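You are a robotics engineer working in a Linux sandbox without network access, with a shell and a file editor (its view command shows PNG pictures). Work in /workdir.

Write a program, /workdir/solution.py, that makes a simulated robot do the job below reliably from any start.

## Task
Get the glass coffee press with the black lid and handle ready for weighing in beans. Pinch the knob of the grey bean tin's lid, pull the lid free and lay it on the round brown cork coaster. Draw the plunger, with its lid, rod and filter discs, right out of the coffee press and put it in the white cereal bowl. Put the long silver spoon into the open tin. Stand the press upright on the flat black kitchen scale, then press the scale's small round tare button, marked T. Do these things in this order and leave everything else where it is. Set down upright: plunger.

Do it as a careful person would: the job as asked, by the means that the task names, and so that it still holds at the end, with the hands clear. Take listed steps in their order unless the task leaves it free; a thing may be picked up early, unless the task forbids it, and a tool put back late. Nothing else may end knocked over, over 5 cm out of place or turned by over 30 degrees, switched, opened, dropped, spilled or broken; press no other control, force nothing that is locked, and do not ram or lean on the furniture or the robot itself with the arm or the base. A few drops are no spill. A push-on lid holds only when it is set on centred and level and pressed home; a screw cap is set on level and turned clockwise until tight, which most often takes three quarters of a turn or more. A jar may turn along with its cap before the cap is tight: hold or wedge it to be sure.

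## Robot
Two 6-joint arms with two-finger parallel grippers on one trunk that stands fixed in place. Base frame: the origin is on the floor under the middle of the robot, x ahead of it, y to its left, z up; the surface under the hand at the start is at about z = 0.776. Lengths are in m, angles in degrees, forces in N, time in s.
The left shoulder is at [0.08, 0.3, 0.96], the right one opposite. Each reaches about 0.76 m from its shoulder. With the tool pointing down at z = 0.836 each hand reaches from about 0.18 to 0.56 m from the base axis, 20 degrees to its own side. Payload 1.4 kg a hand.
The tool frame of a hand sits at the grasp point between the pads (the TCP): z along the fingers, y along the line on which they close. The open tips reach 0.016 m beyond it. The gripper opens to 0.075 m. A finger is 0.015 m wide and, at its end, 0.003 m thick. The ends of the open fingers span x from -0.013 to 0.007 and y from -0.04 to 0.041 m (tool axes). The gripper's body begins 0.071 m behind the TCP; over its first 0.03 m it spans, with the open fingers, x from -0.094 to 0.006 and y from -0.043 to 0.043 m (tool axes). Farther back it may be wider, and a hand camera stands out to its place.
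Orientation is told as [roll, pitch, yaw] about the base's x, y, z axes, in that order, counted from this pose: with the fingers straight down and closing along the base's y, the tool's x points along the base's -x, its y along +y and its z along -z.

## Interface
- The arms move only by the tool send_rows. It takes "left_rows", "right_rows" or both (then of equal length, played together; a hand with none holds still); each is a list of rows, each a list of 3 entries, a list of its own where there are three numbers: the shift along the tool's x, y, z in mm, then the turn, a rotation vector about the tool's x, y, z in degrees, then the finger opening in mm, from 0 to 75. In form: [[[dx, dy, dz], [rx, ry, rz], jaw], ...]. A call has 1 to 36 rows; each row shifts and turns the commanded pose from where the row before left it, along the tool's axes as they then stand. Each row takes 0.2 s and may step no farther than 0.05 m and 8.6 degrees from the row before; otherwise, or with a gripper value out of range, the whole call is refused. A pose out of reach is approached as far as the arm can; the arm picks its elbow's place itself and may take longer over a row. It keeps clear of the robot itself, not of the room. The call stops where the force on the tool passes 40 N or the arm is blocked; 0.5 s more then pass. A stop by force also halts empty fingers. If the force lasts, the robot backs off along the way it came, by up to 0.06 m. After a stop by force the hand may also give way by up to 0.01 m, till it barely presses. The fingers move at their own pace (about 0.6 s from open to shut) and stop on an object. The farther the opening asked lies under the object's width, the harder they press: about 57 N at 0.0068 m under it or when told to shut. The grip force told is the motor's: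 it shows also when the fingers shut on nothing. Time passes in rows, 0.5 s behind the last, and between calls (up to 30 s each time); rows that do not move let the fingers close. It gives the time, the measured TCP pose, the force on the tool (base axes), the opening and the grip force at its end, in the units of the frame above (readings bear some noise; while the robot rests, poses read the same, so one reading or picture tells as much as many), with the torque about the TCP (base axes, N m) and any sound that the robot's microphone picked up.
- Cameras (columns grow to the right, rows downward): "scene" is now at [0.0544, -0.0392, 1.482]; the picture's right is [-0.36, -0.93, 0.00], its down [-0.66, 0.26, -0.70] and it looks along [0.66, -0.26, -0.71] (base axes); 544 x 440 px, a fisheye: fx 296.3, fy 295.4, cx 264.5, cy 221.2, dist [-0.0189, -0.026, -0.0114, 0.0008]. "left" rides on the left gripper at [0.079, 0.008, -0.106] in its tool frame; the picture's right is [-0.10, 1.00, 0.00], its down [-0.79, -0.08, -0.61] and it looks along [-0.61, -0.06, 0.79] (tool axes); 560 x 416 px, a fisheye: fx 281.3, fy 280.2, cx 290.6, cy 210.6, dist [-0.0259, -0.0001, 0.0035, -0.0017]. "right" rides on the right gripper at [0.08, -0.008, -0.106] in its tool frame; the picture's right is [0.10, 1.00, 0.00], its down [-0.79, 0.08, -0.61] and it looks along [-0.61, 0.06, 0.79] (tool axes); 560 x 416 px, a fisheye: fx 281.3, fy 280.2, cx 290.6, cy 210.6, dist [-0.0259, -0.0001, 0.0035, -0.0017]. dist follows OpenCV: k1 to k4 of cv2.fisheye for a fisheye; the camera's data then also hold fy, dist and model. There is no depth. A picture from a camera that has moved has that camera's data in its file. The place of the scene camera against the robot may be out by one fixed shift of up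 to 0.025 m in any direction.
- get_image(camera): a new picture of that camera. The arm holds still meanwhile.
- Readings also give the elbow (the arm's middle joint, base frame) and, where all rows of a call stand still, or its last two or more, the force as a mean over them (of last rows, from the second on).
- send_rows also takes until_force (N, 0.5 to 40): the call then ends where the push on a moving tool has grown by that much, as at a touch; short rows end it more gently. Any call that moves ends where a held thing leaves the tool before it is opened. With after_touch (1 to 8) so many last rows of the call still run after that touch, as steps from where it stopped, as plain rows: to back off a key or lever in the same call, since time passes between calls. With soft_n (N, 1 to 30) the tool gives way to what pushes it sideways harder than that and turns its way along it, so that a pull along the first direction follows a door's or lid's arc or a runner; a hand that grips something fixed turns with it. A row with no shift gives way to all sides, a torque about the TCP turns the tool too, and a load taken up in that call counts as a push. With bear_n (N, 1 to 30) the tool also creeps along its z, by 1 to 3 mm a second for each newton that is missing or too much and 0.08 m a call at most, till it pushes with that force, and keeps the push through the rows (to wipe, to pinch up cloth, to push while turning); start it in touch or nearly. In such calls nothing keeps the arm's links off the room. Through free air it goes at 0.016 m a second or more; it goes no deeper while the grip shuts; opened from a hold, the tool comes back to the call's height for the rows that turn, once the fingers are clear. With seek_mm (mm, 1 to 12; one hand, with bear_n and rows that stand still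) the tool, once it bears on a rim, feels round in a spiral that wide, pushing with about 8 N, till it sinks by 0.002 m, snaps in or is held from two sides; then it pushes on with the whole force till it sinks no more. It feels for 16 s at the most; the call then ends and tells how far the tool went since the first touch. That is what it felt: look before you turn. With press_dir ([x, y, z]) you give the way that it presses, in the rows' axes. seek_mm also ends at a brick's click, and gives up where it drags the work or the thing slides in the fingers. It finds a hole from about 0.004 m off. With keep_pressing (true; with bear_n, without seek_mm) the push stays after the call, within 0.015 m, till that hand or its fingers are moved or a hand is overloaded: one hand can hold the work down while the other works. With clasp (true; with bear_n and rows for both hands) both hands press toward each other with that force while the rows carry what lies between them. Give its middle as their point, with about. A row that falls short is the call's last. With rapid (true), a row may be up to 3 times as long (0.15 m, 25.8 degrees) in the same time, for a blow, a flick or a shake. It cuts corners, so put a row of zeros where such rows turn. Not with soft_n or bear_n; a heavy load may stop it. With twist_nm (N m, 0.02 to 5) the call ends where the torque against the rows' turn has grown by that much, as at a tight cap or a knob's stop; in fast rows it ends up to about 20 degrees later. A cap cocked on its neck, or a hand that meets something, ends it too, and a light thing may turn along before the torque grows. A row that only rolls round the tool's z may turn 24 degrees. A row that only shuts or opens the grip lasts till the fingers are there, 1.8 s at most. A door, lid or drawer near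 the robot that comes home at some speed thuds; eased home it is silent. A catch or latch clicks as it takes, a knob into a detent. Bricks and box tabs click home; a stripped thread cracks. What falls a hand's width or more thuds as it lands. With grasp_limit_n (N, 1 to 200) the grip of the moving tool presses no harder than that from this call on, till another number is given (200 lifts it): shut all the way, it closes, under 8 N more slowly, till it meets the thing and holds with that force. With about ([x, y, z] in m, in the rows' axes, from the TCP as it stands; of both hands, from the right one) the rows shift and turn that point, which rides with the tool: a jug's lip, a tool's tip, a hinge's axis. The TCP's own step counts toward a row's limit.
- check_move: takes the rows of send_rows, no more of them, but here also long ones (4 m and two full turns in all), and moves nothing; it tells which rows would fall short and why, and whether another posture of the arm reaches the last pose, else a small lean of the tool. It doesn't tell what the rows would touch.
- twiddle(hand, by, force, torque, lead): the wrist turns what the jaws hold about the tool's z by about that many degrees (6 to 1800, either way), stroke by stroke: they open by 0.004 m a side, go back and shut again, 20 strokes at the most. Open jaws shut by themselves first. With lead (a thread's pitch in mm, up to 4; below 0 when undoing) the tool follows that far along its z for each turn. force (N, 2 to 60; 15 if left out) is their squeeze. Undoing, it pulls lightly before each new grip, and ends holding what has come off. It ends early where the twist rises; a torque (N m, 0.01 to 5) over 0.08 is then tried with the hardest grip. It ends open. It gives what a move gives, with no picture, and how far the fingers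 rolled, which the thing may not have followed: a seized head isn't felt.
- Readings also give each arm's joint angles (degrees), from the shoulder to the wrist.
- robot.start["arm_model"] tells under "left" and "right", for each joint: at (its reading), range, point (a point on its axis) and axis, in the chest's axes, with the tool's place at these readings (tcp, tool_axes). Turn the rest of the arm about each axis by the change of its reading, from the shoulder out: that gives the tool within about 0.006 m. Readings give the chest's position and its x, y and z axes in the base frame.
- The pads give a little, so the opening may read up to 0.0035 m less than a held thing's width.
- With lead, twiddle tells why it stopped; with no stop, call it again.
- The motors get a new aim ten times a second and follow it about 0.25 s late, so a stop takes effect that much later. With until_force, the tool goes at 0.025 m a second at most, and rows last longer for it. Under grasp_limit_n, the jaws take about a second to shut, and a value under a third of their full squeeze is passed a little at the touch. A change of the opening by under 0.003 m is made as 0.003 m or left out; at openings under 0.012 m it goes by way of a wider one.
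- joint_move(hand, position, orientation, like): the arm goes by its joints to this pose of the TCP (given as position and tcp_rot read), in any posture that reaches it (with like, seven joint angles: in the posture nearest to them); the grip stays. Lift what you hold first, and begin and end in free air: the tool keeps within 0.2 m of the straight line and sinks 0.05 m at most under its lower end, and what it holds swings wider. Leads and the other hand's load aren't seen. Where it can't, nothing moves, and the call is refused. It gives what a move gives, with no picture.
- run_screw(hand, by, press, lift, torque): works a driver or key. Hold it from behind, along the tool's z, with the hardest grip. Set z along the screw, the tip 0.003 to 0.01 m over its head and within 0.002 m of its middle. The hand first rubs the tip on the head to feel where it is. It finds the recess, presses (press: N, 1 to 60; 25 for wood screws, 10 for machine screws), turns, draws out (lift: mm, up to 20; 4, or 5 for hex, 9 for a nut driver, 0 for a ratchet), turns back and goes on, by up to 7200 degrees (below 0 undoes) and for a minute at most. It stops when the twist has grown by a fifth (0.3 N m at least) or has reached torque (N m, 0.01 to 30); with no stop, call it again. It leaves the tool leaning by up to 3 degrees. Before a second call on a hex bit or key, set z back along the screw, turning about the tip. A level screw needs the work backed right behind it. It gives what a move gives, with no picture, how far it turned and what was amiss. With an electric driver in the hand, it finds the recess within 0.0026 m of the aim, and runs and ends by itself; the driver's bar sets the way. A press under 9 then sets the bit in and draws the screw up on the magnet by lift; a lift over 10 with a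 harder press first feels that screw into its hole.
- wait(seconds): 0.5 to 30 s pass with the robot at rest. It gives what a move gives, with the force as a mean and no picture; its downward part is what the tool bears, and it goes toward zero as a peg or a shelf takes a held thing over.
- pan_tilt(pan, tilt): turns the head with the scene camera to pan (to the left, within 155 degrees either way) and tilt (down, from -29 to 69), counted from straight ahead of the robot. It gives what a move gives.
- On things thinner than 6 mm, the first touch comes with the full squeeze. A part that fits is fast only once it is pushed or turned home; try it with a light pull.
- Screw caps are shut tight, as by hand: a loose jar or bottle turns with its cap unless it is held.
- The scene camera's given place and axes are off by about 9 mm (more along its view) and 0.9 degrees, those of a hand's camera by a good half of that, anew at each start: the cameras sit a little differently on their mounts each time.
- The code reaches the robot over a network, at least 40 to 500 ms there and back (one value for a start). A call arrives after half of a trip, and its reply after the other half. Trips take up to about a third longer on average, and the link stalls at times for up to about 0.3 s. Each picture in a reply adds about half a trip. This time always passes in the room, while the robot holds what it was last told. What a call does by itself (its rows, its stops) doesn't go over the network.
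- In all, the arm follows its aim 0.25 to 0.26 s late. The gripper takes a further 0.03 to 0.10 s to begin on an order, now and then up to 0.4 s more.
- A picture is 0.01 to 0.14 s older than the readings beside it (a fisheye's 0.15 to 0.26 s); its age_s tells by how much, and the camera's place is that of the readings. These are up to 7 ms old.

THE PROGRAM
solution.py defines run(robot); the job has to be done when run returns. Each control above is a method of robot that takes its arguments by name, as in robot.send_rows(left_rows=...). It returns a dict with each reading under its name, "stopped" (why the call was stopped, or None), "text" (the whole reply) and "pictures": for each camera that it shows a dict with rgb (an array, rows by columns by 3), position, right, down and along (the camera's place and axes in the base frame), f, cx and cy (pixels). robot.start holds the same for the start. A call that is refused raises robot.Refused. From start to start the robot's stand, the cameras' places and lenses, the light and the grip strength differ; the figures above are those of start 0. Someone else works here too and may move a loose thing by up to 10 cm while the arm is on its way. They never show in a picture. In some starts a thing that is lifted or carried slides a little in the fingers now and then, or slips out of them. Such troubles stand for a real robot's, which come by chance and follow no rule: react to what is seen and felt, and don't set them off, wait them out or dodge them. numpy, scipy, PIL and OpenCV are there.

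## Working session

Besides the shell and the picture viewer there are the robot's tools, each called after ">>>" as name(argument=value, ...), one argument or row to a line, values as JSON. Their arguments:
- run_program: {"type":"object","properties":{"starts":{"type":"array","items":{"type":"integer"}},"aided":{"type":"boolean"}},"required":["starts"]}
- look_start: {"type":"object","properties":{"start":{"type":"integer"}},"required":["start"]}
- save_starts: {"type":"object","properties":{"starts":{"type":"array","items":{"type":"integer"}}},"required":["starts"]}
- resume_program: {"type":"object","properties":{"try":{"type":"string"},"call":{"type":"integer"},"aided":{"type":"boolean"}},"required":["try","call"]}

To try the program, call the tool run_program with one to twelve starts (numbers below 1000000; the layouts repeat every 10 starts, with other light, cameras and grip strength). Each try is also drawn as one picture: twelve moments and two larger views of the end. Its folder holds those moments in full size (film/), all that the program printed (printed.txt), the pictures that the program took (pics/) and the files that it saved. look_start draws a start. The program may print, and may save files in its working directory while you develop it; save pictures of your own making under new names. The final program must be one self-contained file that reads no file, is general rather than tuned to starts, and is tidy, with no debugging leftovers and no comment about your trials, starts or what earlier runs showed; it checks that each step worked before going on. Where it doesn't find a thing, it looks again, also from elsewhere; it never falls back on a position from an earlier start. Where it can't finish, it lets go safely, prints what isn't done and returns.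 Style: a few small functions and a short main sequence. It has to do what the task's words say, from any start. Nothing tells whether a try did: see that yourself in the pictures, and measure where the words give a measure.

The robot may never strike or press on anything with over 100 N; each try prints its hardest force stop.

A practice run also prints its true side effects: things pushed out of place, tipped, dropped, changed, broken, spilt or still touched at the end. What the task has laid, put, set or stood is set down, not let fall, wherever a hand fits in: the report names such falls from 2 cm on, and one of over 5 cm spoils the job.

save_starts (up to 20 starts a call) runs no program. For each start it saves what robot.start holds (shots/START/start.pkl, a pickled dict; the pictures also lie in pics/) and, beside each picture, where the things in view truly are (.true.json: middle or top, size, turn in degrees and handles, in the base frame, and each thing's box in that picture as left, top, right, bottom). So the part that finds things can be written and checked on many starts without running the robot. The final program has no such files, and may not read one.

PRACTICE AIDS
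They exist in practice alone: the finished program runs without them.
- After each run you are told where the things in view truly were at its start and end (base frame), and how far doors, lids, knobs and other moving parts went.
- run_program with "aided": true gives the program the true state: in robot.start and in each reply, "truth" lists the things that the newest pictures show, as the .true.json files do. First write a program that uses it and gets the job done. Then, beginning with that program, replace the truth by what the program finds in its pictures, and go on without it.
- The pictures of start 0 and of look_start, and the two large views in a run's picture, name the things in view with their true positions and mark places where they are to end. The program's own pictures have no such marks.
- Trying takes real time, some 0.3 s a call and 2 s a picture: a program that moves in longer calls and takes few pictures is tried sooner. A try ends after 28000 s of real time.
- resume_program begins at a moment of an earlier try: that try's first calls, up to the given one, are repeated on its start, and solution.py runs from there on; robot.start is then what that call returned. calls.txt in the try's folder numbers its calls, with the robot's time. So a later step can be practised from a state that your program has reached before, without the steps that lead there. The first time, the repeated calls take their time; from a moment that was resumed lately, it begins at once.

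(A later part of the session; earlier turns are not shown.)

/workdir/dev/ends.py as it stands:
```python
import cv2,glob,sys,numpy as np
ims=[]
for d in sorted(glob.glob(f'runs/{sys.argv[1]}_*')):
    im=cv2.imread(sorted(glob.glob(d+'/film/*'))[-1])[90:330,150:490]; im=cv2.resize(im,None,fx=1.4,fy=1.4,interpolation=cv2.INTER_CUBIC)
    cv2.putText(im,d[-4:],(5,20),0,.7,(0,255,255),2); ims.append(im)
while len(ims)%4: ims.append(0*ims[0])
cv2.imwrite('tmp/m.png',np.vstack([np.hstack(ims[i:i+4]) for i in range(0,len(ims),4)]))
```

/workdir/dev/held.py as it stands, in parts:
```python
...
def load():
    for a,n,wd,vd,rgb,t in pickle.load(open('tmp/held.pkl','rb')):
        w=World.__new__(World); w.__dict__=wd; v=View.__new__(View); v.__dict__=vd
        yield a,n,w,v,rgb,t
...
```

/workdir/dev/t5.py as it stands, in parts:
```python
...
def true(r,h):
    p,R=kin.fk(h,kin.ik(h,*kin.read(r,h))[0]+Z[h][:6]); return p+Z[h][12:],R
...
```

View /workdir/tmp/m.png

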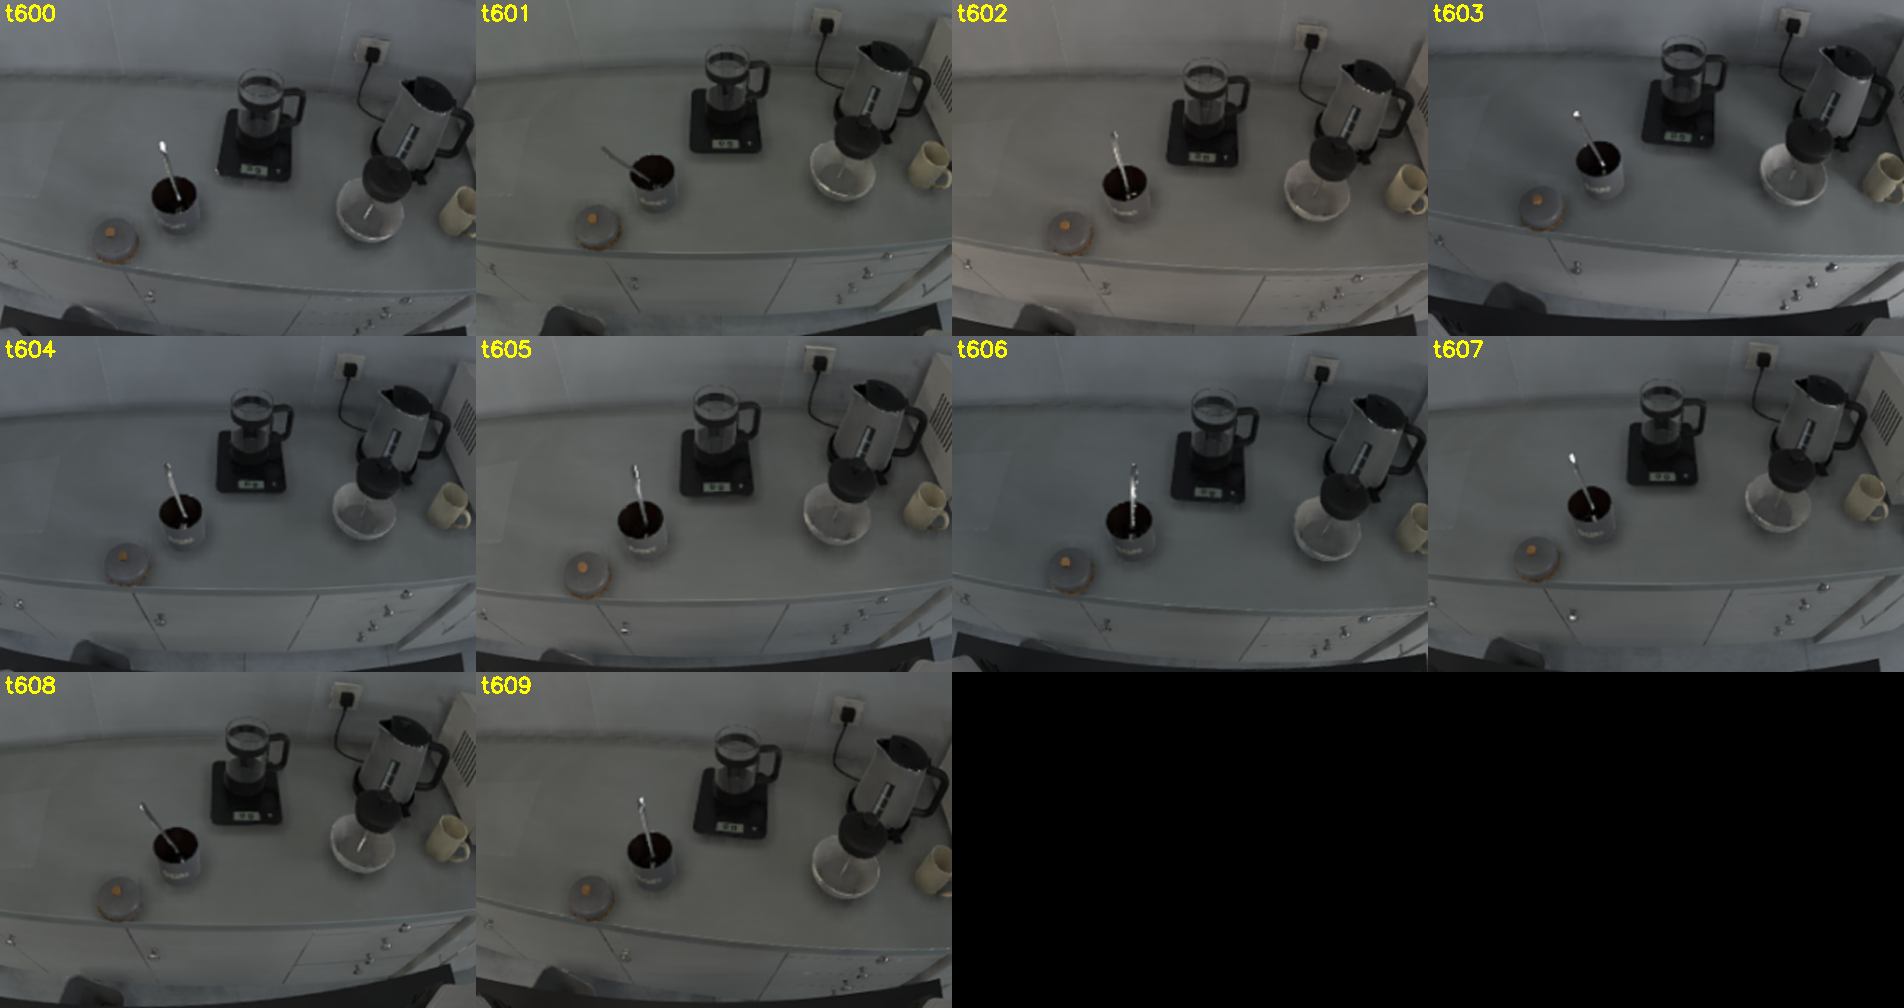

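View /workdir/runs/067_start601/film.png

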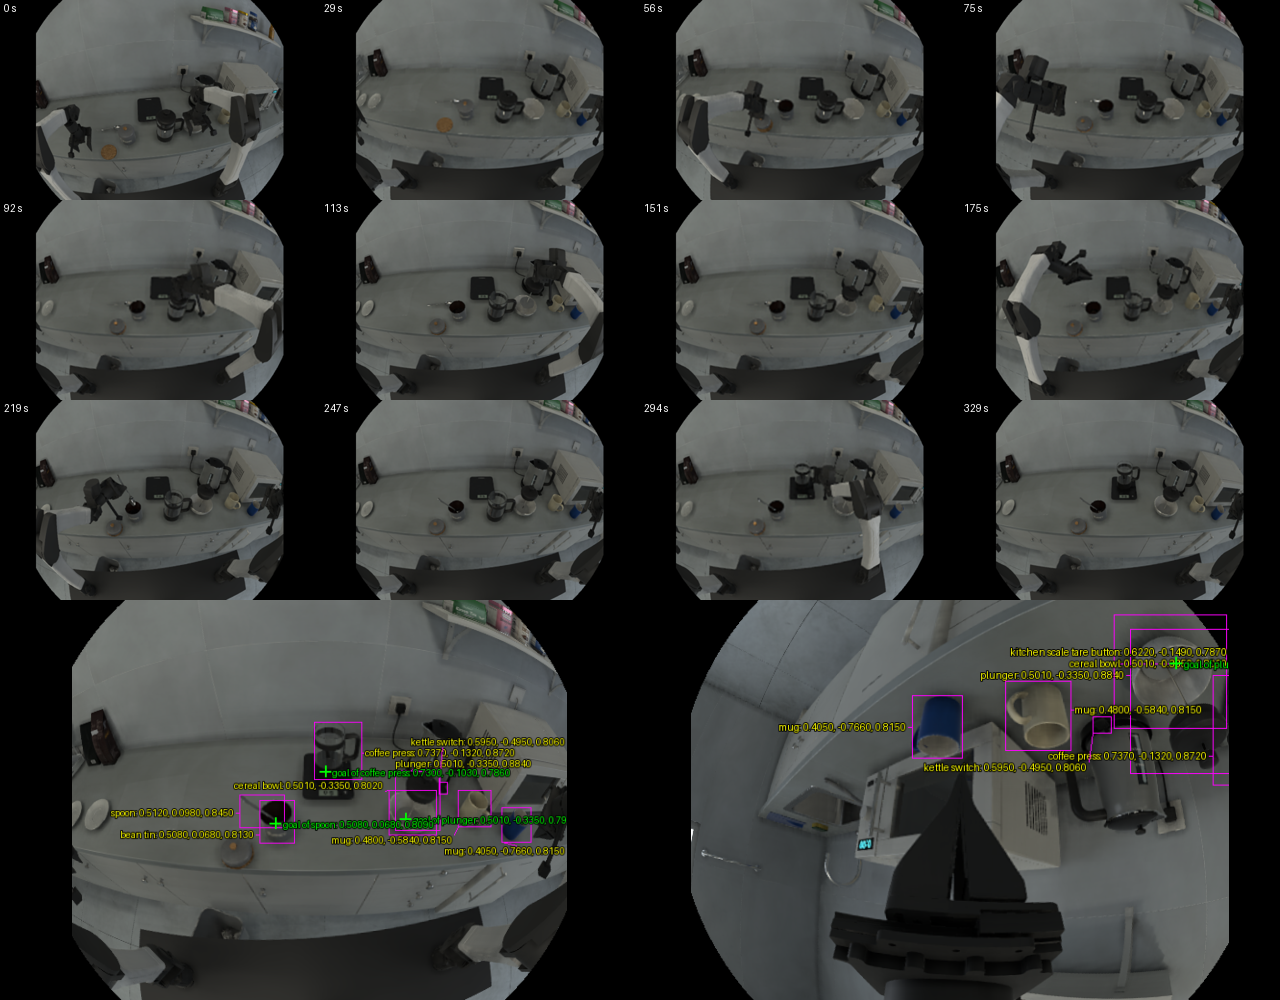

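>>> run_program(
  starts=[7310,18421,29532,40643,51754,62865,73976,85087,96198,107309,218410,329521],
)

```text
start 7310: the program ran to its end; ended at 369 s after 177 calls; force stops 0; side effects: none; picture: runs/068_start7310/film.png
truly, at the start (base frame, m): bean tin middle [0.44, 0.135, 0.817], turned -94.0 degrees; plunger middle [0.424, -0.085, 0.895], turned -94.0 degrees; cereal bowl middle [0.441, -0.267, 0.806], turned -94.0 degrees; spoon middle [0.529, 0.259, 0.781], turned -94.0 degrees; coffee press middle [0.422, -0.112, 0.858], turned -94.0 degrees; kitchen scale pan top [0.667, -0.032, 0.79], turned -94.0 degrees; kitchen scale tare button middle [0.559, -0.079, 0.791], slid to -0.0 (shut 0.0, open 0.002); coaster middle [0.363, 0.26, 0.775], turned -94.0 degrees; lid middle [0.44, 0.135, 0.87], turned -94.0 degrees; mug middle [0.424, -0.516, 0.819], turned -154.0 degrees; top cutlery unit drawer middle [0.5, -0.415, 0.653], slid to 0.0 (shut 0.0, open 0.437); kettle middle [0.635, -0.443, 0.886], turned -114.0 degrees; kettle lid middle [0.647, -0.418, 0.987], turned to -0.0 degrees (shut 0.0, open 82.0); kettle base middle [0.648, -0.415, 0.783], turned -114.0 degrees; kitchen scale middle [0.649, -0.031, 0.781], turned -94.0 degrees; second cutlery unit drawer middle [0.5, -0.415, 0.523], slid to 0.0 (shut 0.0, open 0.437)
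truly, at the end (base frame, m): bean tin middle [0.439, 0.133, 0.817], turned -94.0 degrees; plunger middle [0.441, -0.267, 0.888], turned -109.0 degrees; cereal bowl middle [0.441, -0.267, 0.806], turned -94.0 degrees; spoon middle [0.431, 0.16, 0.848], turned -88.0 degrees; coffee press middle [0.673, -0.058, 0.876], turned -84.0 degrees; mug middle [0.424, -0.516, 0.819], turned -154.0 degrees; mug middle [0.351, -0.699, 0.819], turned -94.0 degrees; microwave door middle [0.437, -0.796, 0.913], turned to 0.0 degrees (shut 0.0, open 100.0); lid middle [0.365, 0.261, 0.8], turned -84.0 degrees; coaster middle [0.364, 0.26, 0.775], turned -94.0 degrees; kettle switch middle [0.537, -0.426, 0.81], turned to 0.0 degrees (shut 0.0, open 14.0); kettle lid middle [0.647, -0.418, 0.987], turned to -0.0 degrees (shut 0.0, open 82.0)
truly, parts that move: kitchen scale tare button slides from 0 (shut) to 2 (open) mm: -0 at the start, -0 to 2 on the way, -0 at the end; top cutlery unit drawer slides from 0 (shut) to 437 (open) mm: 0 at the start, 0 to 0 on the way, 0 at the end; kettle lid turns from 0 (shut) to 82 (open) degrees: -0 at the start, -0 to -0 on the way, -0 at the end; second cutlery unit drawer slides from 0 (shut) to 437 (open) mm: 0 at the start, 0 to 0 on the way, 0 at the end; microwave door turns from 0 (shut) to 100 (open) degrees: 0 at the start, 0 to 0 on the way, 0 at the end; kettle switch turns from 0 (shut) to 14 (open) degrees: 0 at the start, 0 to 0 on the way, 0 at the end

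start 18421: the program ran to its end; ended at 329 s after 175 calls; force stops 0; side effects: none; picture: runs/068_start18421/film.png
truly, at the start (base frame, m): bean tin middle [0.505, 0.067, 0.826], turned -95.0 degrees; plunger middle [0.487, -0.153, 0.904], turned -95.0 degrees; cereal bowl middle [0.501, -0.335, 0.815], turned -95.0 degrees; spoon middle [0.596, 0.189, 0.79], turned -95.0 degrees; coffee press middle [0.485, -0.179, 0.867], turned -95.0 degrees; kitchen scale pan top [0.73, -0.103, 0.799], turned -95.0 degrees; coaster middle [0.431, 0.193, 0.784], turned -95.0 degrees; lid middle [0.505, 0.067, 0.879], turned -95.0 degrees; kettle switch middle [0.595, -0.495, 0.819], turned to 0.0 degrees (shut 0.0, open 14.0); mug middle [0.48, -0.584, 0.828], turned -155.0 degrees; top cutlery unit drawer middle [0.558, -0.483, 0.662], slid to 0.0 (shut 0.0, open 0.437); kettle middle [0.692, -0.514, 0.895], turned -115.0 degrees; kettle base middle [0.706, -0.486, 0.792], turned -115.0 degrees; kettle lid middle [0.705, -0.489, 0.995], turned to -0.0 degrees (shut 0.0, open 82.0); kitchen scale middle [0.712, -0.102, 0.79], turned -95.0 degrees; clear plastic bag middle [0.65, 0.586, 0.782], its own corners [[0.515, 0.741, 0.783], [0.527, 0.416, 0.782], [0.785, 0.426, 0.784], [0.772, 0.75, 0.783]], 100% lying open
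truly, at the end (base frame, m): bean tin middle [0.505, 0.067, 0.826], turned -95.0 degrees; plunger middle [0.501, -0.334, 0.897], turned -120.0 degrees; cereal bowl middle [0.501, -0.335, 0.815], turned -95.0 degrees; spoon middle [0.532, 0.077, 0.858], turned -153.0 degrees; coffee press middle [0.736, -0.13, 0.885], turned -85.0 degrees; kitchen scale pan top [0.73, -0.103, 0.799], turned -95.0 degrees; kitchen scale tare button middle [0.622, -0.149, 0.8], slid to -0.0 (shut 0.0, open 0.002); mug middle [0.48, -0.584, 0.828], turned -155.0 degrees; mug middle [0.405, -0.766, 0.828], turned -95.0 degrees; kettle switch middle [0.595, -0.495, 0.819], turned to 0.0 degrees (shut 0.0, open 14.0)
truly, parts that move: kettle switch turns from 0 (shut) to 14 (open) degrees: 0 at the start, 0 to 0 on the way, 0 at the end; top cutlery unit drawer slides from 0 (shut) to 437 (open) mm: 0 at the start, 0 to 0 on the way, 0 at the end; kettle lid turns from 0 (shut) to 82 (open) degrees: -0 at the start, -0 to -0 on the way, -0 at the end; second cutlery unit drawer slides from 0 (shut) to 437 (open) mm: 0 at the start, 0 to 0 on the way, 0 at the end; kitchen scale tare button slides from 0 (shut) to 2 (open) mm: -0 at the start, -0 to 2 on the way, -0 at the end

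start 29532: the program ran to its end; ended at 337 s after 177 calls; force stops 0; side effects: none; picture: runs/068_start29532/film.png
truly, at the start (base frame, m): bean tin middle [0.474, 0.108, 0.824], turned -94.0 degrees; plunger middle [0.457, -0.111, 0.902], turned -94.0 degrees; cereal bowl middle [0.474, -0.293, 0.813], turned -94.0 degrees; spoon middle [0.564, 0.232, 0.788], turned -94.0 degrees; coffee press middle [0.455, -0.138, 0.865], turned -94.0 degrees; kitchen scale pan top [0.7, -0.059, 0.797], turned -94.0 degrees; kitchen scale tare button middle [0.592, -0.106, 0.798], slid to -0.0 (shut 0.0, open 0.002); coaster middle [0.399, 0.234, 0.782], turned -94.0 degrees; lid middle [0.474, 0.108, 0.877], turned -94.0 degrees; mug middle [0.455, -0.542, 0.826], turned -154.0 degrees; top cutlery unit drawer middle [0.532, -0.441, 0.66], slid to 0.0 (shut 0.0, open 0.437); kettle middle [0.666, -0.471, 0.893], turned -114.0 degrees; kettle base middle [0.679, -0.442, 0.79], turned -114.0 degrees; kettle lid middle [0.678, -0.445, 0.994], turned to -0.0 degrees (shut 0.0, open 82.0); kitchen scale middle [0.682, -0.058, 0.788], turned -94.0 degrees; second cutlery unit drawer middle [0.532, -0.441, 0.53], slid to 0.0 (shut 0.0, open 0.437)
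truly, at the end (base frame, m): bean tin middle [0.474, 0.108, 0.824], turned -95.0 degrees; plunger middle [0.473, -0.293, 0.896], turned -121.0 degrees; cereal bowl middle [0.474, -0.293, 0.813], turned -94.0 degrees; spoon middle [0.499, 0.117, 0.855], turned -155.0 degrees; coffee press middle [0.707, -0.085, 0.883], turned -85.0 degrees; kitchen scale tare button middle [0.592, -0.106, 0.798], slid to -0.0 (shut 0.0, open 0.002); mug middle [0.455, -0.542, 0.826], turned -154.0 degrees; mug middle [0.381, -0.725, 0.826], turned -94.0 degrees; microwave door middle [0.467, -0.823, 0.92], turned to 0.0 degrees (shut 0.0, open 100.0); kettle switch middle [0.568, -0.453, 0.817], turned to 0.0 degrees (shut 0.0, open 14.0); lid middle [0.4, 0.235, 0.807], turned -74.0 degrees; coaster middle [0.399, 0.234, 0.782], turned -94.0 degrees
truly, parts that move: kitchen scale tare button slides from 0 (shut) to 2 (open) mm: -0 at the start, -0 to 2 on the way, -0 at the end; top cutlery unit drawer slides from 0 (shut) to 437 (open) mm: 0 at the start, 0 to 0 on the way, 0 at the end; kettle lid turns from 0 (shut) to 82 (open) degrees: -0 at the start, -0 to -0 on the way, -0 at the end; second cutlery unit drawer slides from 0 (shut) to 437 (open) mm: 0 at the start, 0 to 0 on the way, 0 at the end; microwave door turns from 0 (shut) to 100 (open) degrees: 0 at the start, 0 to 0 on the way, 0 at the end; kettle switch turns from 0 (shut) to 14 (open) degrees: 0 at the start, 0 to 0 on the way, 0 at the end

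start 40643: the program ran to its end; ended at 453 s after 214 calls; force stops 0; side effects: none; picture: runs/068_start40643/film.png
truly, at the start (base frame, m): bean tin middle [0.472, 0.111, 0.813], turned -96.0 degrees; plunger middle [0.451, -0.108, 0.891], turned -96.0 degrees; cereal bowl middle [0.463, -0.29, 0.802], turned -96.0 degrees; spoon middle [0.564, 0.233, 0.777], turned -96.0 degrees; coffee press middle [0.448, -0.135, 0.855], turned -96.0 degrees; kitchen scale pan top [0.694, -0.062, 0.786], turned -96.0 degrees; kitchen scale tare button middle [0.585, -0.106, 0.787], slid to -0.0 (shut 0.0, open 0.002); coaster middle [0.399, 0.239, 0.771], turned -96.0 degrees; lid middle [0.472, 0.111, 0.866], turned -96.0 degrees; kettle switch middle [0.554, -0.452, 0.806], turned to 0.0 degrees (shut 0.0, open 14.0); mug middle [0.438, -0.539, 0.816], turned -156.0 degrees; top cutlery unit drawer middle [0.517, -0.44, 0.649], slid to 0.0 (shut 0.0, open 0.437); kettle middle [0.651, -0.472, 0.882], turned -116.0 degrees; kettle lid middle [0.664, -0.447, 0.983], turned to -0.0 degrees (shut 0.0, open 82.0); kettle base middle [0.665, -0.444, 0.78], turned -116.0 degrees; kitchen scale middle [0.676, -0.06, 0.777], turned -96.0 degrees
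truly, at the end (base frame, m): bean tin middle [0.472, 0.111, 0.813], turned -95.0 degrees; plunger middle [0.461, -0.29, 0.885], turned -118.0 degrees; cereal bowl middle [0.463, -0.29, 0.802], turned -96.0 degrees; spoon middle [0.499, 0.114, 0.843], turned -156.0 degrees; coffee press middle [0.701, -0.088, 0.873], turned -86.0 degrees; mug middle [0.438, -0.539, 0.816], turned -156.0 degrees; mug middle [0.36, -0.72, 0.816], turned -96.0 degrees; microwave door middle [0.444, -0.82, 0.909], turned to 0.0 degrees (shut 0.0, open 100.0); kettle switch middle [0.554, -0.452, 0.806], turned to 0.0 degrees (shut 0.0, open 14.0); lid middle [0.401, 0.24, 0.796], turned -76.0 degrees; coaster middle [0.4, 0.238, 0.771], turned -95.0 degrees; kettle lid middle [0.664, -0.447, 0.983], turned to -0.0 degrees (shut 0.0, open 82.0)
truly, parts that move: kitchen scale tare button slides from 0 (shut) to 2 (open) mm: -0 at the start, -0 to 2 on the way, -0 at the end; kettle switch turns from 0 (shut) to 14 (open) degrees: 0 at the start, 0 to 0 on the way, 0 at the end; top cutlery unit drawer slides from 0 (shut) to 437 (open) mm: 0 at the start, 0 to 0 on the way, 0 at the end; kettle lid turns from 0 (shut) to 82 (open) degrees: -0 at the start, -0 to -0 on the way, -0 at the end; microwave door turns from 0 (shut) to 100 (open) degrees: 0 at the start, 0 to 0 on the way, 0 at the end; second cutlery unit drawer slides from 0 (shut) to 437 (open) mm: 0 at the start, 0 to 0 on the way, 0 at the end

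start 51754: the program ran to its end; ended at 390 s after 178 calls; force stops 0; side effects: none; picture: runs/068_start51754/film.png
truly, at the start (base frame, m): bean tin middle [0.493, 0.105, 0.815], turned -90.0 degrees; plunger middle [0.494, -0.115, 0.894], turned -90.0 degrees; cereal bowl middle [0.525, -0.295, 0.804], turned -90.0 degrees; spoon middle [0.573, 0.236, 0.779], turned -90.0 degrees; coffee press middle [0.494, -0.142, 0.857], turned -90.0 degrees; kitchen scale pan top [0.732, -0.044, 0.788], turned -90.0 degrees; kitchen scale tare button middle [0.628, -0.099, 0.789], slid to -0.0 (shut 0.0, open 0.002); coaster middle [0.408, 0.225, 0.773], turned -90.0 degrees; lid middle [0.493, 0.105, 0.868], turned -90.0 degrees; mug middle [0.526, -0.545, 0.818], turned -150.0 degrees; top cutlery unit drawer middle [0.594, -0.438, 0.651], slid to 0.0 (shut 0.0, open 0.437); kettle middle [0.731, -0.457, 0.884], turned -110.0 degrees; kettle lid middle [0.741, -0.43, 0.985], turned to -0.0 degrees (shut 0.0, open 82.0); kettle base middle [0.741, -0.427, 0.782], turned -110.0 degrees; clear plastic bag middle [0.591, 0.635, 0.771], its own corners [[0.443, 0.778, 0.772], [0.484, 0.455, 0.772], [0.74, 0.488, 0.773], [0.699, 0.81, 0.772]], 100% lying open; kitchen scale middle [0.714, -0.044, 0.779], turned -90.0 degrees
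truly, at the end (base frame, m): bean tin middle [0.494, 0.106, 0.815], turned -91.0 degrees; plunger middle [0.524, -0.294, 0.887], turned -120.0 degrees; cereal bowl middle [0.525, -0.295, 0.804], turned -90.0 degrees; spoon middle [0.519, 0.117, 0.846], turned -142.0 degrees; coffee press middle [0.741, -0.069, 0.875], turned -81.0 degrees; kitchen scale tare button middle [0.628, -0.099, 0.789], slid to -0.0 (shut 0.0, open 0.002); mug middle [0.526, -0.545, 0.818], turned -150.0 degrees; mug middle [0.466, -0.733, 0.818], turned -90.0 degrees; lid middle [0.41, 0.225, 0.798], turned -70.0 degrees
truly, parts that move: kitchen scale tare button slides from 0 (shut) to 2 (open) mm: -0 at the start, -0 to 2 on the way, -0 at the end; top cutlery unit drawer slides from 0 (shut) to 437 (open) mm: 0 at the start, 0 to 0 on the way, 0 at the end; kettle lid turns from 0 (shut) to 82 (open) degrees: -0 at the start, -0 to -0 on the way, -0 at the end; kettle switch turns from 0 (shut) to 14 (open) degrees: 0 at the start, 0 to 0 on the way, 0 at the end; second cutlery unit drawer slides from 0 (shut) to 437 (open) mm: 0 at the start, 0 to 0 on the way, 0 at the end

start 62865: the program ran to its end; ended at 386 s after 173 calls; force stops 0; side effects: none; picture: runs/068_start62865/film.png
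truly, at the start (base frame, m): bean tin middle [0.446, 0.091, 0.81], turned -91.0 degrees; plunger middle [0.441, -0.129, 0.888], turned -91.0 degrees; cereal bowl middle [0.467, -0.309, 0.799], turned -91.0 degrees; spoon middle [0.529, 0.219, 0.774], turned -91.0 degrees; coffee press middle [0.441, -0.155, 0.851], turned -91.0 degrees; kitchen scale pan top [0.681, -0.064, 0.783], turned -91.0 degrees; kitchen scale tare button middle [0.576, -0.117, 0.784], slid to -0.0 (shut 0.0, open 0.002); coaster middle [0.364, 0.213, 0.768], turned -91.0 degrees; lid middle [0.446, 0.091, 0.863], turned -91.0 degrees; mug middle [0.462, -0.559, 0.812], turned -151.0 degrees; top cutlery unit drawer middle [0.533, -0.454, 0.646], slid to 0.0 (shut 0.0, open 0.437); kettle middle [0.669, -0.477, 0.879], turned -111.0 degrees; kettle lid middle [0.68, -0.451, 0.98], turned to -0.0 degrees (shut 0.0, open 82.0); kettle base middle [0.68, -0.447, 0.776], turned -111.0 degrees; clear plastic bag middle [0.558, 0.618, 0.766], its own corners [[0.414, 0.765, 0.767], [0.446, 0.442, 0.766], [0.703, 0.467, 0.768], [0.671, 0.79, 0.767]], 100% lying open; kitchen scale middle [0.663, -0.064, 0.774], turned -91.0 degrees
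truly, at the end (base frame, m): bean tin middle [0.447, 0.091, 0.81], turned -91.0 degrees; plunger middle [0.468, -0.309, 0.881], turned -118.0 degrees; cereal bowl middle [0.467, -0.309, 0.799], turned -91.0 degrees; spoon middle [0.48, 0.092, 0.844], turned -169.0 degrees; coffee press middle [0.688, -0.09, 0.869], turned -82.0 degrees; kitchen scale tare button middle [0.576, -0.117, 0.784], slid to -0.0 (shut 0.0, open 0.002); mug middle [0.462, -0.559, 0.812], turned -151.0 degrees; mug middle [0.397, -0.746, 0.812], turned -91.0 degrees; lid middle [0.367, 0.213, 0.793], turned -81.0 degrees; coaster middle [0.365, 0.213, 0.768], turned -91.0 degrees; kettle switch middle [0.57, -0.464, 0.803], turned to 0.0 degrees (shut 0.0, open 14.0); microwave door middle [0.488, -0.839, 0.906], turned to 0.0 degrees (shut 0.0, open 100.0); clear plastic bag middle [0.558, 0.618, 0.766], its own corners [[0.414, 0.765, 0.767], [0.446, 0.442, 0.766], [0.703, 0.467, 0.768], [0.671, 0.79, 0.767]], 100% lying open
truly, parts that move: kitchen scale tare button slides from 0 (shut) to 2 (open) mm: -0 at the start, -0 to 2 on the way, -0 at the end; top cutlery unit drawer slides from 0 (shut) to 437 (open) mm: 0 at the start, 0 to 0 on the way, 0 at the end; kettle lid turns from 0 (shut) to 82 (open) degrees: -0 at the start, -0 to -0 on the way, -0 at the end; second cutlery unit drawer slides from 0 (shut) to 437 (open) mm: 0 at the start, 0 to 0 on the way, 0 at the end; microwave door turns from 0 (shut) to 100 (open) degrees: 0 at the start, 0 to 0 on the way, 0 at the end; kettle switch turns from 0 (shut) to 14 (open) degrees: 0 at the start, 0 to 0 on the way, 0 at the end

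start 73976: the program ran to its end; ended at 349 s after 172 calls; force stops 0; side effects: none; picture: runs/068_start73976/film.png
truly, at the start (base frame, m): bean tin middle [0.435, 0.138, 0.822], turned -91.0 degrees; plunger middle [0.43, -0.082, 0.9], turned -91.0 degrees; cereal bowl middle [0.456, -0.262, 0.811], turned -91.0 degrees; spoon middle [0.518, 0.267, 0.786], turned -91.0 degrees; coffee press middle [0.429, -0.108, 0.863], turned -91.0 degrees; kitchen scale pan top [0.669, -0.017, 0.795], turned -91.0 degrees; kitchen scale tare button middle [0.564, -0.07, 0.796], slid to -0.0 (shut 0.0, open 0.002); coaster middle [0.352, 0.26, 0.78], turned -91.0 degrees; lid middle [0.435, 0.138, 0.875], turned -91.0 degrees; mug middle [0.45, -0.512, 0.824], turned -151.0 degrees; top cutlery unit drawer middle [0.522, -0.407, 0.658], slid to 0.0 (shut 0.0, open 0.437); kettle middle [0.658, -0.429, 0.891], turned -111.0 degrees; kettle base middle [0.669, -0.4, 0.788], turned -111.0 degrees; kettle lid middle [0.668, -0.403, 0.992], turned to -0.0 degrees (shut 0.0, open 82.0); kitchen scale middle [0.651, -0.016, 0.786], turned -91.0 degrees; second cutlery unit drawer middle [0.522, -0.407, 0.528], slid to 0.0 (shut 0.0, open 0.437)
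truly, at the end (base frame, m): bean tin middle [0.435, 0.138, 0.822], turned -91.0 degrees; plunger middle [0.456, -0.262, 0.893], turned -110.0 degrees; cereal bowl middle [0.456, -0.262, 0.811], turned -91.0 degrees; spoon middle [0.464, 0.136, 0.854], turned -175.0 degrees; coffee press middle [0.679, -0.044, 0.881], turned -82.0 degrees; kitchen scale tare button middle [0.564, -0.07, 0.796], slid to -0.0 (shut 0.0, open 0.002); mug middle [0.45, -0.512, 0.824], turned -151.0 degrees; mug middle [0.386, -0.699, 0.824], turned -91.0 degrees; lid middle [0.355, 0.26, 0.805], turned -91.0 degrees; microwave door middle [0.477, -0.792, 0.918], turned to 0.0 degrees (shut 0.0, open 100.0); coaster middle [0.355, 0.263, 0.78], turned -91.0 degrees; kettle switch middle [0.559, -0.417, 0.815], turned to 0.0 degrees (shut 0.0, open 14.0)
truly, parts that move: kitchen scale tare button slides from 0 (shut) to 2 (open) mm: -0 at the start, -0 to 2 on the way, -0 at the end; top cutlery unit drawer slides from 0 (shut) to 437 (open) mm: 0 at the start, 0 to 0 on the way, 0 at the end; kettle lid turns from 0 (shut) to 82 (open) degrees: -0 at the start, -0 to -0 on the way, -0 at the end; second cutlery unit drawer slides from 0 (shut) to 437 (open) mm: 0 at the start, 0 to 0 on the way, 0 at the end; microwave door turns from 0 (shut) to 100 (open) degrees: 0 at the start, 0 to 0 on the way, 0 at the end; kettle switch turns from 0 (shut) to 14 (open) degrees: 0 at the start, 0 to 0 on the way, 0 at the end

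start 85087: the program ran to its end; ended at 369 s after 181 calls; force stops 0; side effects: none; picture: runs/068_start85087/film.png
truly, at the start (base frame, m): bean tin middle [0.494, 0.117, 0.809], turned -88.0 degrees; plunger middle [0.502, -0.103, 0.888], turned -88.0 degrees; cereal bowl middle [0.538, -0.282, 0.798], turned -88.0 degrees; spoon middle [0.57, 0.25, 0.773], turned -88.0 degrees; coffee press middle [0.503, -0.13, 0.851], turned -88.0 degrees; kitchen scale pan top [0.737, -0.025, 0.782], turned -88.0 degrees; kitchen scale tare button middle [0.635, -0.083, 0.784], slid to -0.0 (shut 0.0, open 0.002); coaster middle [0.405, 0.234, 0.767], turned -88.0 degrees; lid middle [0.494, 0.117, 0.862], turned -88.0 degrees; mug middle [0.546, -0.532, 0.812], turned -148.0 degrees; top cutlery unit drawer middle [0.612, -0.423, 0.645], slid to 0.0 (shut 0.0, open 0.437); kettle middle [0.749, -0.437, 0.878], turned -108.0 degrees; kettle lid middle [0.758, -0.411, 0.979], turned to -0.0 degrees (shut 0.0, open 82.0); kettle base middle [0.759, -0.407, 0.776], turned -108.0 degrees; clear plastic bag middle [0.576, 0.649, 0.765], its own corners [[0.423, 0.787, 0.767], [0.474, 0.466, 0.766], [0.729, 0.507, 0.767], [0.678, 0.828, 0.766]], 100% lying open; mug middle [0.493, -0.722, 0.812], turned -88.0 degrees
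truly, at the end (base frame, m): bean tin middle [0.495, 0.118, 0.809], turned -88.0 degrees; plunger middle [0.539, -0.282, 0.881], turned -99.0 degrees; cereal bowl middle [0.538, -0.282, 0.798], turned -88.0 degrees; spoon middle [0.52, 0.126, 0.839], turned -152.0 degrees; coffee press middle [0.741, -0.05, 0.869], turned -86.0 degrees; kitchen scale tare button middle [0.635, -0.083, 0.784], slid to -0.0 (shut 0.0, open 0.002); mug middle [0.493, -0.722, 0.812], turned -88.0 degrees; mug middle [0.546, -0.532, 0.812], turned -148.0 degrees; lid middle [0.408, 0.234, 0.792], turned -68.0 degrees; coaster middle [0.405, 0.233, 0.767], turned -88.0 degrees
truly, parts that move: kitchen scale tare button slides from 0 (shut) to 2 (open) mm: -0 at the start, -0 to 2 on the way, -0 at the end; top cutlery unit drawer slides from 0 (shut) to 437 (open) mm: 0 at the start, 0 to 0 on the way, 0 at the end; kettle lid turns from 0 (shut) to 82 (open) degrees: -0 at the start, -0 to -0 on the way, -0 at the end; kettle switch turns from 0 (shut) to 14 (open) degrees: 0 at the start, 0 to 0 on the way, 0 at the end

start 96198: the program ran to its end; ended at 362 s after 177 calls; force stops 0; side effects: none; picture: runs/068_start96198/film.png
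truly, at the start (base frame, m): bean tin middle [0.48, 0.066, 0.81], turned -95.0 degrees; plunger middle [0.462, -0.154, 0.888], turned -95.0 degrees; cereal bowl middle [0.478, -0.335, 0.799], turned -95.0 degrees; spoon middle [0.57, 0.189, 0.774], turned -95.0 degrees; coffee press middle [0.46, -0.18, 0.851], turned -95.0 degrees; kitchen scale pan top [0.705, -0.103, 0.783], turned -95.0 degrees; coaster middle [0.405, 0.192, 0.768], turned -95.0 degrees; lid middle [0.48, 0.066, 0.863], turned -95.0 degrees; kettle switch middle [0.572, -0.496, 0.803], turned to 0.0 degrees (shut 0.0, open 14.0); mug middle [0.458, -0.585, 0.812], turned -155.0 degrees; top cutlery unit drawer middle [0.535, -0.484, 0.646], slid to 0.0 (shut 0.0, open 0.437); kettle middle [0.669, -0.514, 0.879], turned -115.0 degrees; kettle lid middle [0.681, -0.489, 0.98], turned to -0.0 degrees (shut 0.0, open 82.0); kettle base middle [0.682, -0.486, 0.776], turned -115.0 degrees; kitchen scale middle [0.687, -0.102, 0.774], turned -95.0 degrees; clear plastic bag middle [0.622, 0.585, 0.766], its own corners [[0.487, 0.74, 0.767], [0.5, 0.415, 0.766], [0.758, 0.426, 0.768], [0.744, 0.751, 0.767]], 100% lying open
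truly, at the end (base frame, m): bean tin middle [0.479, 0.065, 0.81], turned -95.0 degrees; plunger middle [0.479, -0.336, 0.881], turned -119.0 degrees; cereal bowl middle [0.478, -0.335, 0.799], turned -95.0 degrees; spoon middle [0.507, 0.064, 0.841], turned -175.0 degrees; coffee press middle [0.709, -0.128, 0.869], turned -84.0 degrees; kitchen scale tare button middle [0.597, -0.15, 0.784], slid to -0.0 (shut 0.0, open 0.002); mug middle [0.458, -0.585, 0.812], turned -155.0 degrees; mug middle [0.383, -0.767, 0.812], turned -95.0 degrees; kettle switch middle [0.572, -0.496, 0.803], turned to 0.0 degrees (shut 0.0, open 14.0)
truly, parts that move: kettle switch turns from 0 (shut) to 14 (open) degrees: 0 at the start, 0 to 0 on the way, 0 at the end; top cutlery unit drawer slides from 0 (shut) to 437 (open) mm: 0 at the start, 0 to 0 on the way, 0 at the end; kettle lid turns from 0 (shut) to 82 (open) degrees: -0 at the start, -0 to -0 on the way, -0 at the end; second cutlery unit drawer slides from 0 (shut) to 437 (open) mm: 0 at the start, 0 to 0 on the way, 0 at the end; kitchen scale tare button slides from 0 (shut) to 2 (open) mm: -0 at the start, -0 to 2 on the way, -0 at the end

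start 107309: the program ran to its end; ended at 360 s after 173 calls; force stops 0; side effects: none; picture: runs/068_start107309/film.png
truly, at the start (base frame, m): bean tin middle [0.456, 0.112, 0.826], turned -97.0 degrees; plunger middle [0.43, -0.107, 0.904], turned -97.0 degrees; cereal bowl middle [0.438, -0.289, 0.815], turned -97.0 degrees; spoon middle [0.551, 0.231, 0.79], turned -97.0 degrees; coffee press middle [0.427, -0.133, 0.867], turned -97.0 degrees; kitchen scale pan top [0.674, -0.066, 0.799], turned -97.0 degrees; kitchen scale tare button middle [0.565, -0.108, 0.8], slid to -0.0 (shut 0.0, open 0.002); coaster middle [0.386, 0.241, 0.784], turned -97.0 degrees; lid middle [0.456, 0.112, 0.879], turned -97.0 degrees; kettle switch middle [0.526, -0.453, 0.819], turned to 0.0 degrees (shut 0.0, open 14.0); mug middle [0.408, -0.537, 0.828], turned -157.0 degrees; top cutlery unit drawer middle [0.489, -0.44, 0.662], slid to 0.0 (shut 0.0, open 0.437); kettle middle [0.622, -0.475, 0.895], turned -117.0 degrees; kettle base middle [0.637, -0.447, 0.792], turned -117.0 degrees; kettle lid middle [0.636, -0.45, 0.995], turned to -0.0 degrees (shut 0.0, open 82.0); kitchen scale middle [0.657, -0.063, 0.79], turned -97.0 degrees
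truly, at the end (base frame, m): bean tin middle [0.456, 0.112, 0.826], turned -97.0 degrees; plunger middle [0.439, -0.289, 0.897], turned -120.0 degrees; cereal bowl middle [0.438, -0.289, 0.815], turned -97.0 degrees; spoon middle [0.483, 0.121, 0.857], turned -148.0 degrees; coffee press middle [0.681, -0.092, 0.885], turned -82.0 degrees; kitchen scale tare button middle [0.565, -0.108, 0.8], slid to -0.0 (shut 0.0, open 0.002); mug middle [0.408, -0.537, 0.828], turned -157.0 degrees; mug middle [0.326, -0.716, 0.828], turned -97.0 degrees; kettle switch middle [0.526, -0.453, 0.819], turned to 0.0 degrees (shut 0.0, open 14.0); microwave door middle [0.408, -0.818, 0.922], turned to 0.0 degrees (shut 0.0, open 100.0); kettle lid middle [0.636, -0.45, 0.995], turned to -0.0 degrees (shut 0.0, open 82.0); lid middle [0.389, 0.242, 0.809], turned -76.0 degrees; coaster middle [0.388, 0.245, 0.784], turned -98.0 degrees; kettle middle [0.622, -0.475, 0.895], turned -117.0 degrees
truly, parts that move: kitchen scale tare button slides from 0 (shut) to 2 (open) mm: -0 at the start, -0 to 2 on the way, -0 at the end; kettle switch turns from 0 (shut) to 14 (open) degrees: 0 at the start, 0 to 0 on the way, 0 at the end; top cutlery unit drawer slides from 0 (shut) to 437 (open) mm: 0 at the start, 0 to 0 on the way, 0 at the end; kettle lid turns from 0 (shut) to 82 (open) degrees: -0 at the start, -0 to -0 on the way, -0 at the end; microwave door turns from 0 (shut) to 100 (open) degrees: 0 at the start, 0 to 0 on the way, 0 at the end; second cutlery unit drawer slides from 0 (shut) to 437 (open) mm: 0 at the start, 0 to 0 on the way, 0 at the end

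start 218410: the program ran to its end; ended at 324 s after 173 calls; force stops 0; side effects: none; picture: runs/068_start218410/film.png
truly, at the start (base frame, m): bean tin middle [0.44, 0.135, 0.814], turned -94.0 degrees; plunger middle [0.424, -0.085, 0.892], turned -94.0 degrees; cereal bowl middle [0.441, -0.267, 0.803], turned -94.0 degrees; spoon middle [0.529, 0.259, 0.778], turned -94.0 degrees; coffee press middle [0.422, -0.112, 0.855], turned -94.0 degrees; kitchen scale pan top [0.667, -0.032, 0.787], turned -94.0 degrees; kitchen scale tare button middle [0.559, -0.079, 0.788], slid to -0.0 (shut 0.0, open 0.002); coaster middle [0.363, 0.26, 0.772], turned -94.0 degrees; lid middle [0.44, 0.135, 0.867], turned -94.0 degrees; mug middle [0.424, -0.516, 0.816], turned -154.0 degrees; kettle middle [0.635, -0.443, 0.883], turned -114.0 degrees; top cutlery unit drawer middle [0.5, -0.415, 0.65], slid to 0.0 (shut 0.0, open 0.437); kettle lid middle [0.647, -0.418, 0.983], turned to -0.0 degrees (shut 0.0, open 82.0); kettle base middle [0.648, -0.415, 0.78], turned -114.0 degrees; kitchen scale middle [0.649, -0.031, 0.778], turned -94.0 degrees; mug middle [0.351, -0.699, 0.816], turned -94.0 degrees
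truly, at the end (base frame, m): bean tin middle [0.44, 0.134, 0.814], turned -94.0 degrees; plunger middle [0.443, -0.267, 0.885], turned -119.0 degrees; cereal bowl middle [0.441, -0.267, 0.803], turned -94.0 degrees; spoon middle [0.466, 0.14, 0.844], turned -165.0 degrees; coffee press middle [0.672, -0.059, 0.873], turned -83.0 degrees; kitchen scale tare button middle [0.559, -0.079, 0.788], slid to -0.0 (shut 0.0, open 0.002); mug middle [0.424, -0.516, 0.816], turned -154.0 degrees; mug middle [0.351, -0.699, 0.816], turned -94.0 degrees; microwave door middle [0.437, -0.796, 0.91], turned to 0.0 degrees (shut 0.0, open 100.0); lid middle [0.366, 0.261, 0.797], turned -74.0 degrees; coaster middle [0.364, 0.26, 0.772], turned -94.0 degrees; kettle switch middle [0.537, -0.426, 0.807], turned to 0.0 degrees (shut 0.0, open 14.0); kettle lid middle [0.647, -0.418, 0.983], turned to -0.0 degrees (shut 0.0, open 82.0)
truly, parts that move: kitchen scale tare button slides from 0 (shut) to 2 (open) mm: -0 at the start, -0 to 2 on the way, -0 at the end; top cutlery unit drawer slides from 0 (shut) to 437 (open) mm: 0 at the start, 0 to 0 on the way, 0 at the end; kettle lid turns from 0 (shut) to 82 (open) degrees: -0 at the start, -0 to -0 on the way, -0 at the end; microwave door turns from 0 (shut) to 100 (open) degrees: 0 at the start, 0 to 0 on the way, 0 at the end; kettle switch turns from 0 (shut) to 14 (open) degrees: 0 at the start, 0 to 0 on the way, 0 at the end

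start 329521: the program ran to its end; ended at 387 s after 176 calls; force stops 0; side effects: none; picture: runs/068_start329521/film.png
truly, at the start (base frame, m): bean tin middle [0.505, 0.067, 0.823], turned -95.0 degrees; plunger middle [0.487, -0.153, 0.901], turned -95.0 degrees; cereal bowl middle [0.501, -0.335, 0.812], turned -95.0 degrees; spoon middle [0.596, 0.189, 0.786], turned -95.0 degrees; coffee press middle [0.485, -0.179, 0.864], turned -95.0 degrees; kitchen scale pan top [0.73, -0.103, 0.796], turned -95.0 degrees; coaster middle [0.431, 0.193, 0.781], turned -95.0 degrees; lid middle [0.505, 0.067, 0.876], turned -95.0 degrees; kettle switch middle [0.595, -0.495, 0.816], turned to 0.0 degrees (shut 0.0, open 14.0); mug middle [0.48, -0.584, 0.825], turned -155.0 degrees; top cutlery unit drawer middle [0.558, -0.483, 0.658], slid to 0.0 (shut 0.0, open 0.437); kettle middle [0.692, -0.514, 0.891], turned -115.0 degrees; kettle base middle [0.706, -0.486, 0.789], turned -115.0 degrees; kettle lid middle [0.705, -0.489, 0.992], turned to -0.0 degrees (shut 0.0, open 82.0); kitchen scale middle [0.712, -0.102, 0.787], turned -95.0 degrees; clear plastic bag middle [0.65, 0.586, 0.778], its own corners [[0.515, 0.741, 0.78], [0.527, 0.416, 0.779], [0.785, 0.426, 0.78], [0.772, 0.75, 0.78]], 100% lying open
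truly, at the end (base frame, m): bean tin middle [0.505, 0.065, 0.823], turned -96.0 degrees; plunger middle [0.501, -0.334, 0.894], turned -119.0 degrees; cereal bowl middle [0.501, -0.335, 0.812], turned -95.0 degrees; spoon middle [0.533, 0.071, 0.854], turned -157.0 degrees; coffee press middle [0.736, -0.131, 0.882], turned -85.0 degrees; kitchen scale tare button middle [0.622, -0.149, 0.797], slid to -0.0 (shut 0.0, open 0.002); mug middle [0.48, -0.584, 0.825], turned -155.0 degrees; mug middle [0.405, -0.766, 0.825], turned -95.0 degrees; kettle switch middle [0.595, -0.495, 0.816], turned to 0.0 degrees (shut 0.0, open 14.0)
truly, parts that move: kettle switch turns from 0 (shut) to 14 (open) degrees: 0 at the start, 0 to 0 on the way, 0 at the end; top cutlery unit drawer slides from 0 (shut) to 437 (open) mm: 0 at the start, 0 to 0 on the way, 0 at the end; kettle lid turns from 0 (shut) to 82 (open) degrees: -0 at the start, -0 to -0 on the way, -0 at the end; second cutlery unit drawer slides from 0 (shut) to 437 (open) mm: 0 at the start, 0 to 0 on the way, 0 at the end; kitchen scale tare button slides from 0 (shut) to 2 (open) mm: -0 at the start, -0 to 2 on the way, -0 at the end
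```

```bash
cd /workdir && cat runs/068_*/printed.txt; python dev/ends.py 068; for d in 068_start40643 067_start605 067_start606; do echo $d; ls runs/$d/pics | grep png | tr '\n' ' ' | sed 's/.png//g; s/_scene/s/g; s/_left/l/g; s/_right/r/g'; echo; done; python - <<'E'
import glob,json
o=[]
for d in glob.glob('shots/*'):
    for f in glob.glob(d+'/pics/*.true.json'):
        t=[x for x in json.load(open(f))['things'] if x['name'] in('bean tin','coffee press','cereal bowl','coaster')]
        if t:
            if abs(t[0]['yaw']+92)>8: o.append((int(d[6:]),t[0]['yaw']))
            break
print(len(glob.glob('shots/*')),sorted(o))
E
```

```text
068_start40643
000l 000r 000s 010s 015l 018l 028l 031l 032s 044l 050s 052s 057r 059r 069r 071r 072s 089r 094s 098r 101r 109r 112r 113s 121r 124r 128r 131r 139r 144s 146s 148l 150l 153l 155l 162l 164l 175l 178l 179s 192l 196s 198s 202r 204r 212r 214r 215s 227r 232s 234s 238r 240r 246r 
067_start605
000l 000r 000s 010s 015l 018l 027l 029l 030s 042l 047s 049s 054r 056r 067r 070r 071s 080r 084r 092r 096s 098s 100l 103l 105l 108l 115l 118l 122s 124l 126l 129l 131l 138l 141l 152l 154l 155s 168l 172s 174s 178r 186r 188r 189s 203r 207s 209s 213r 215r 222r 
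067_start606
000l 000r 000s 010s 015l 018l 027l 030l 031s 043l 048s 050s 055r 057r 067r 070r 071s 080r 084r 092r 097s 099s 101l 104l 106l 109l 116l 119l 130l 133l 134s 147l 152s 154s 158r 160r 168r 171r 172s 183r 187s 189s 193r 195r 202r 
221 [(12, -4.0), (27, -133.0), (103, -51.0), (1007, -133.0), (1083, -51.0)]
```

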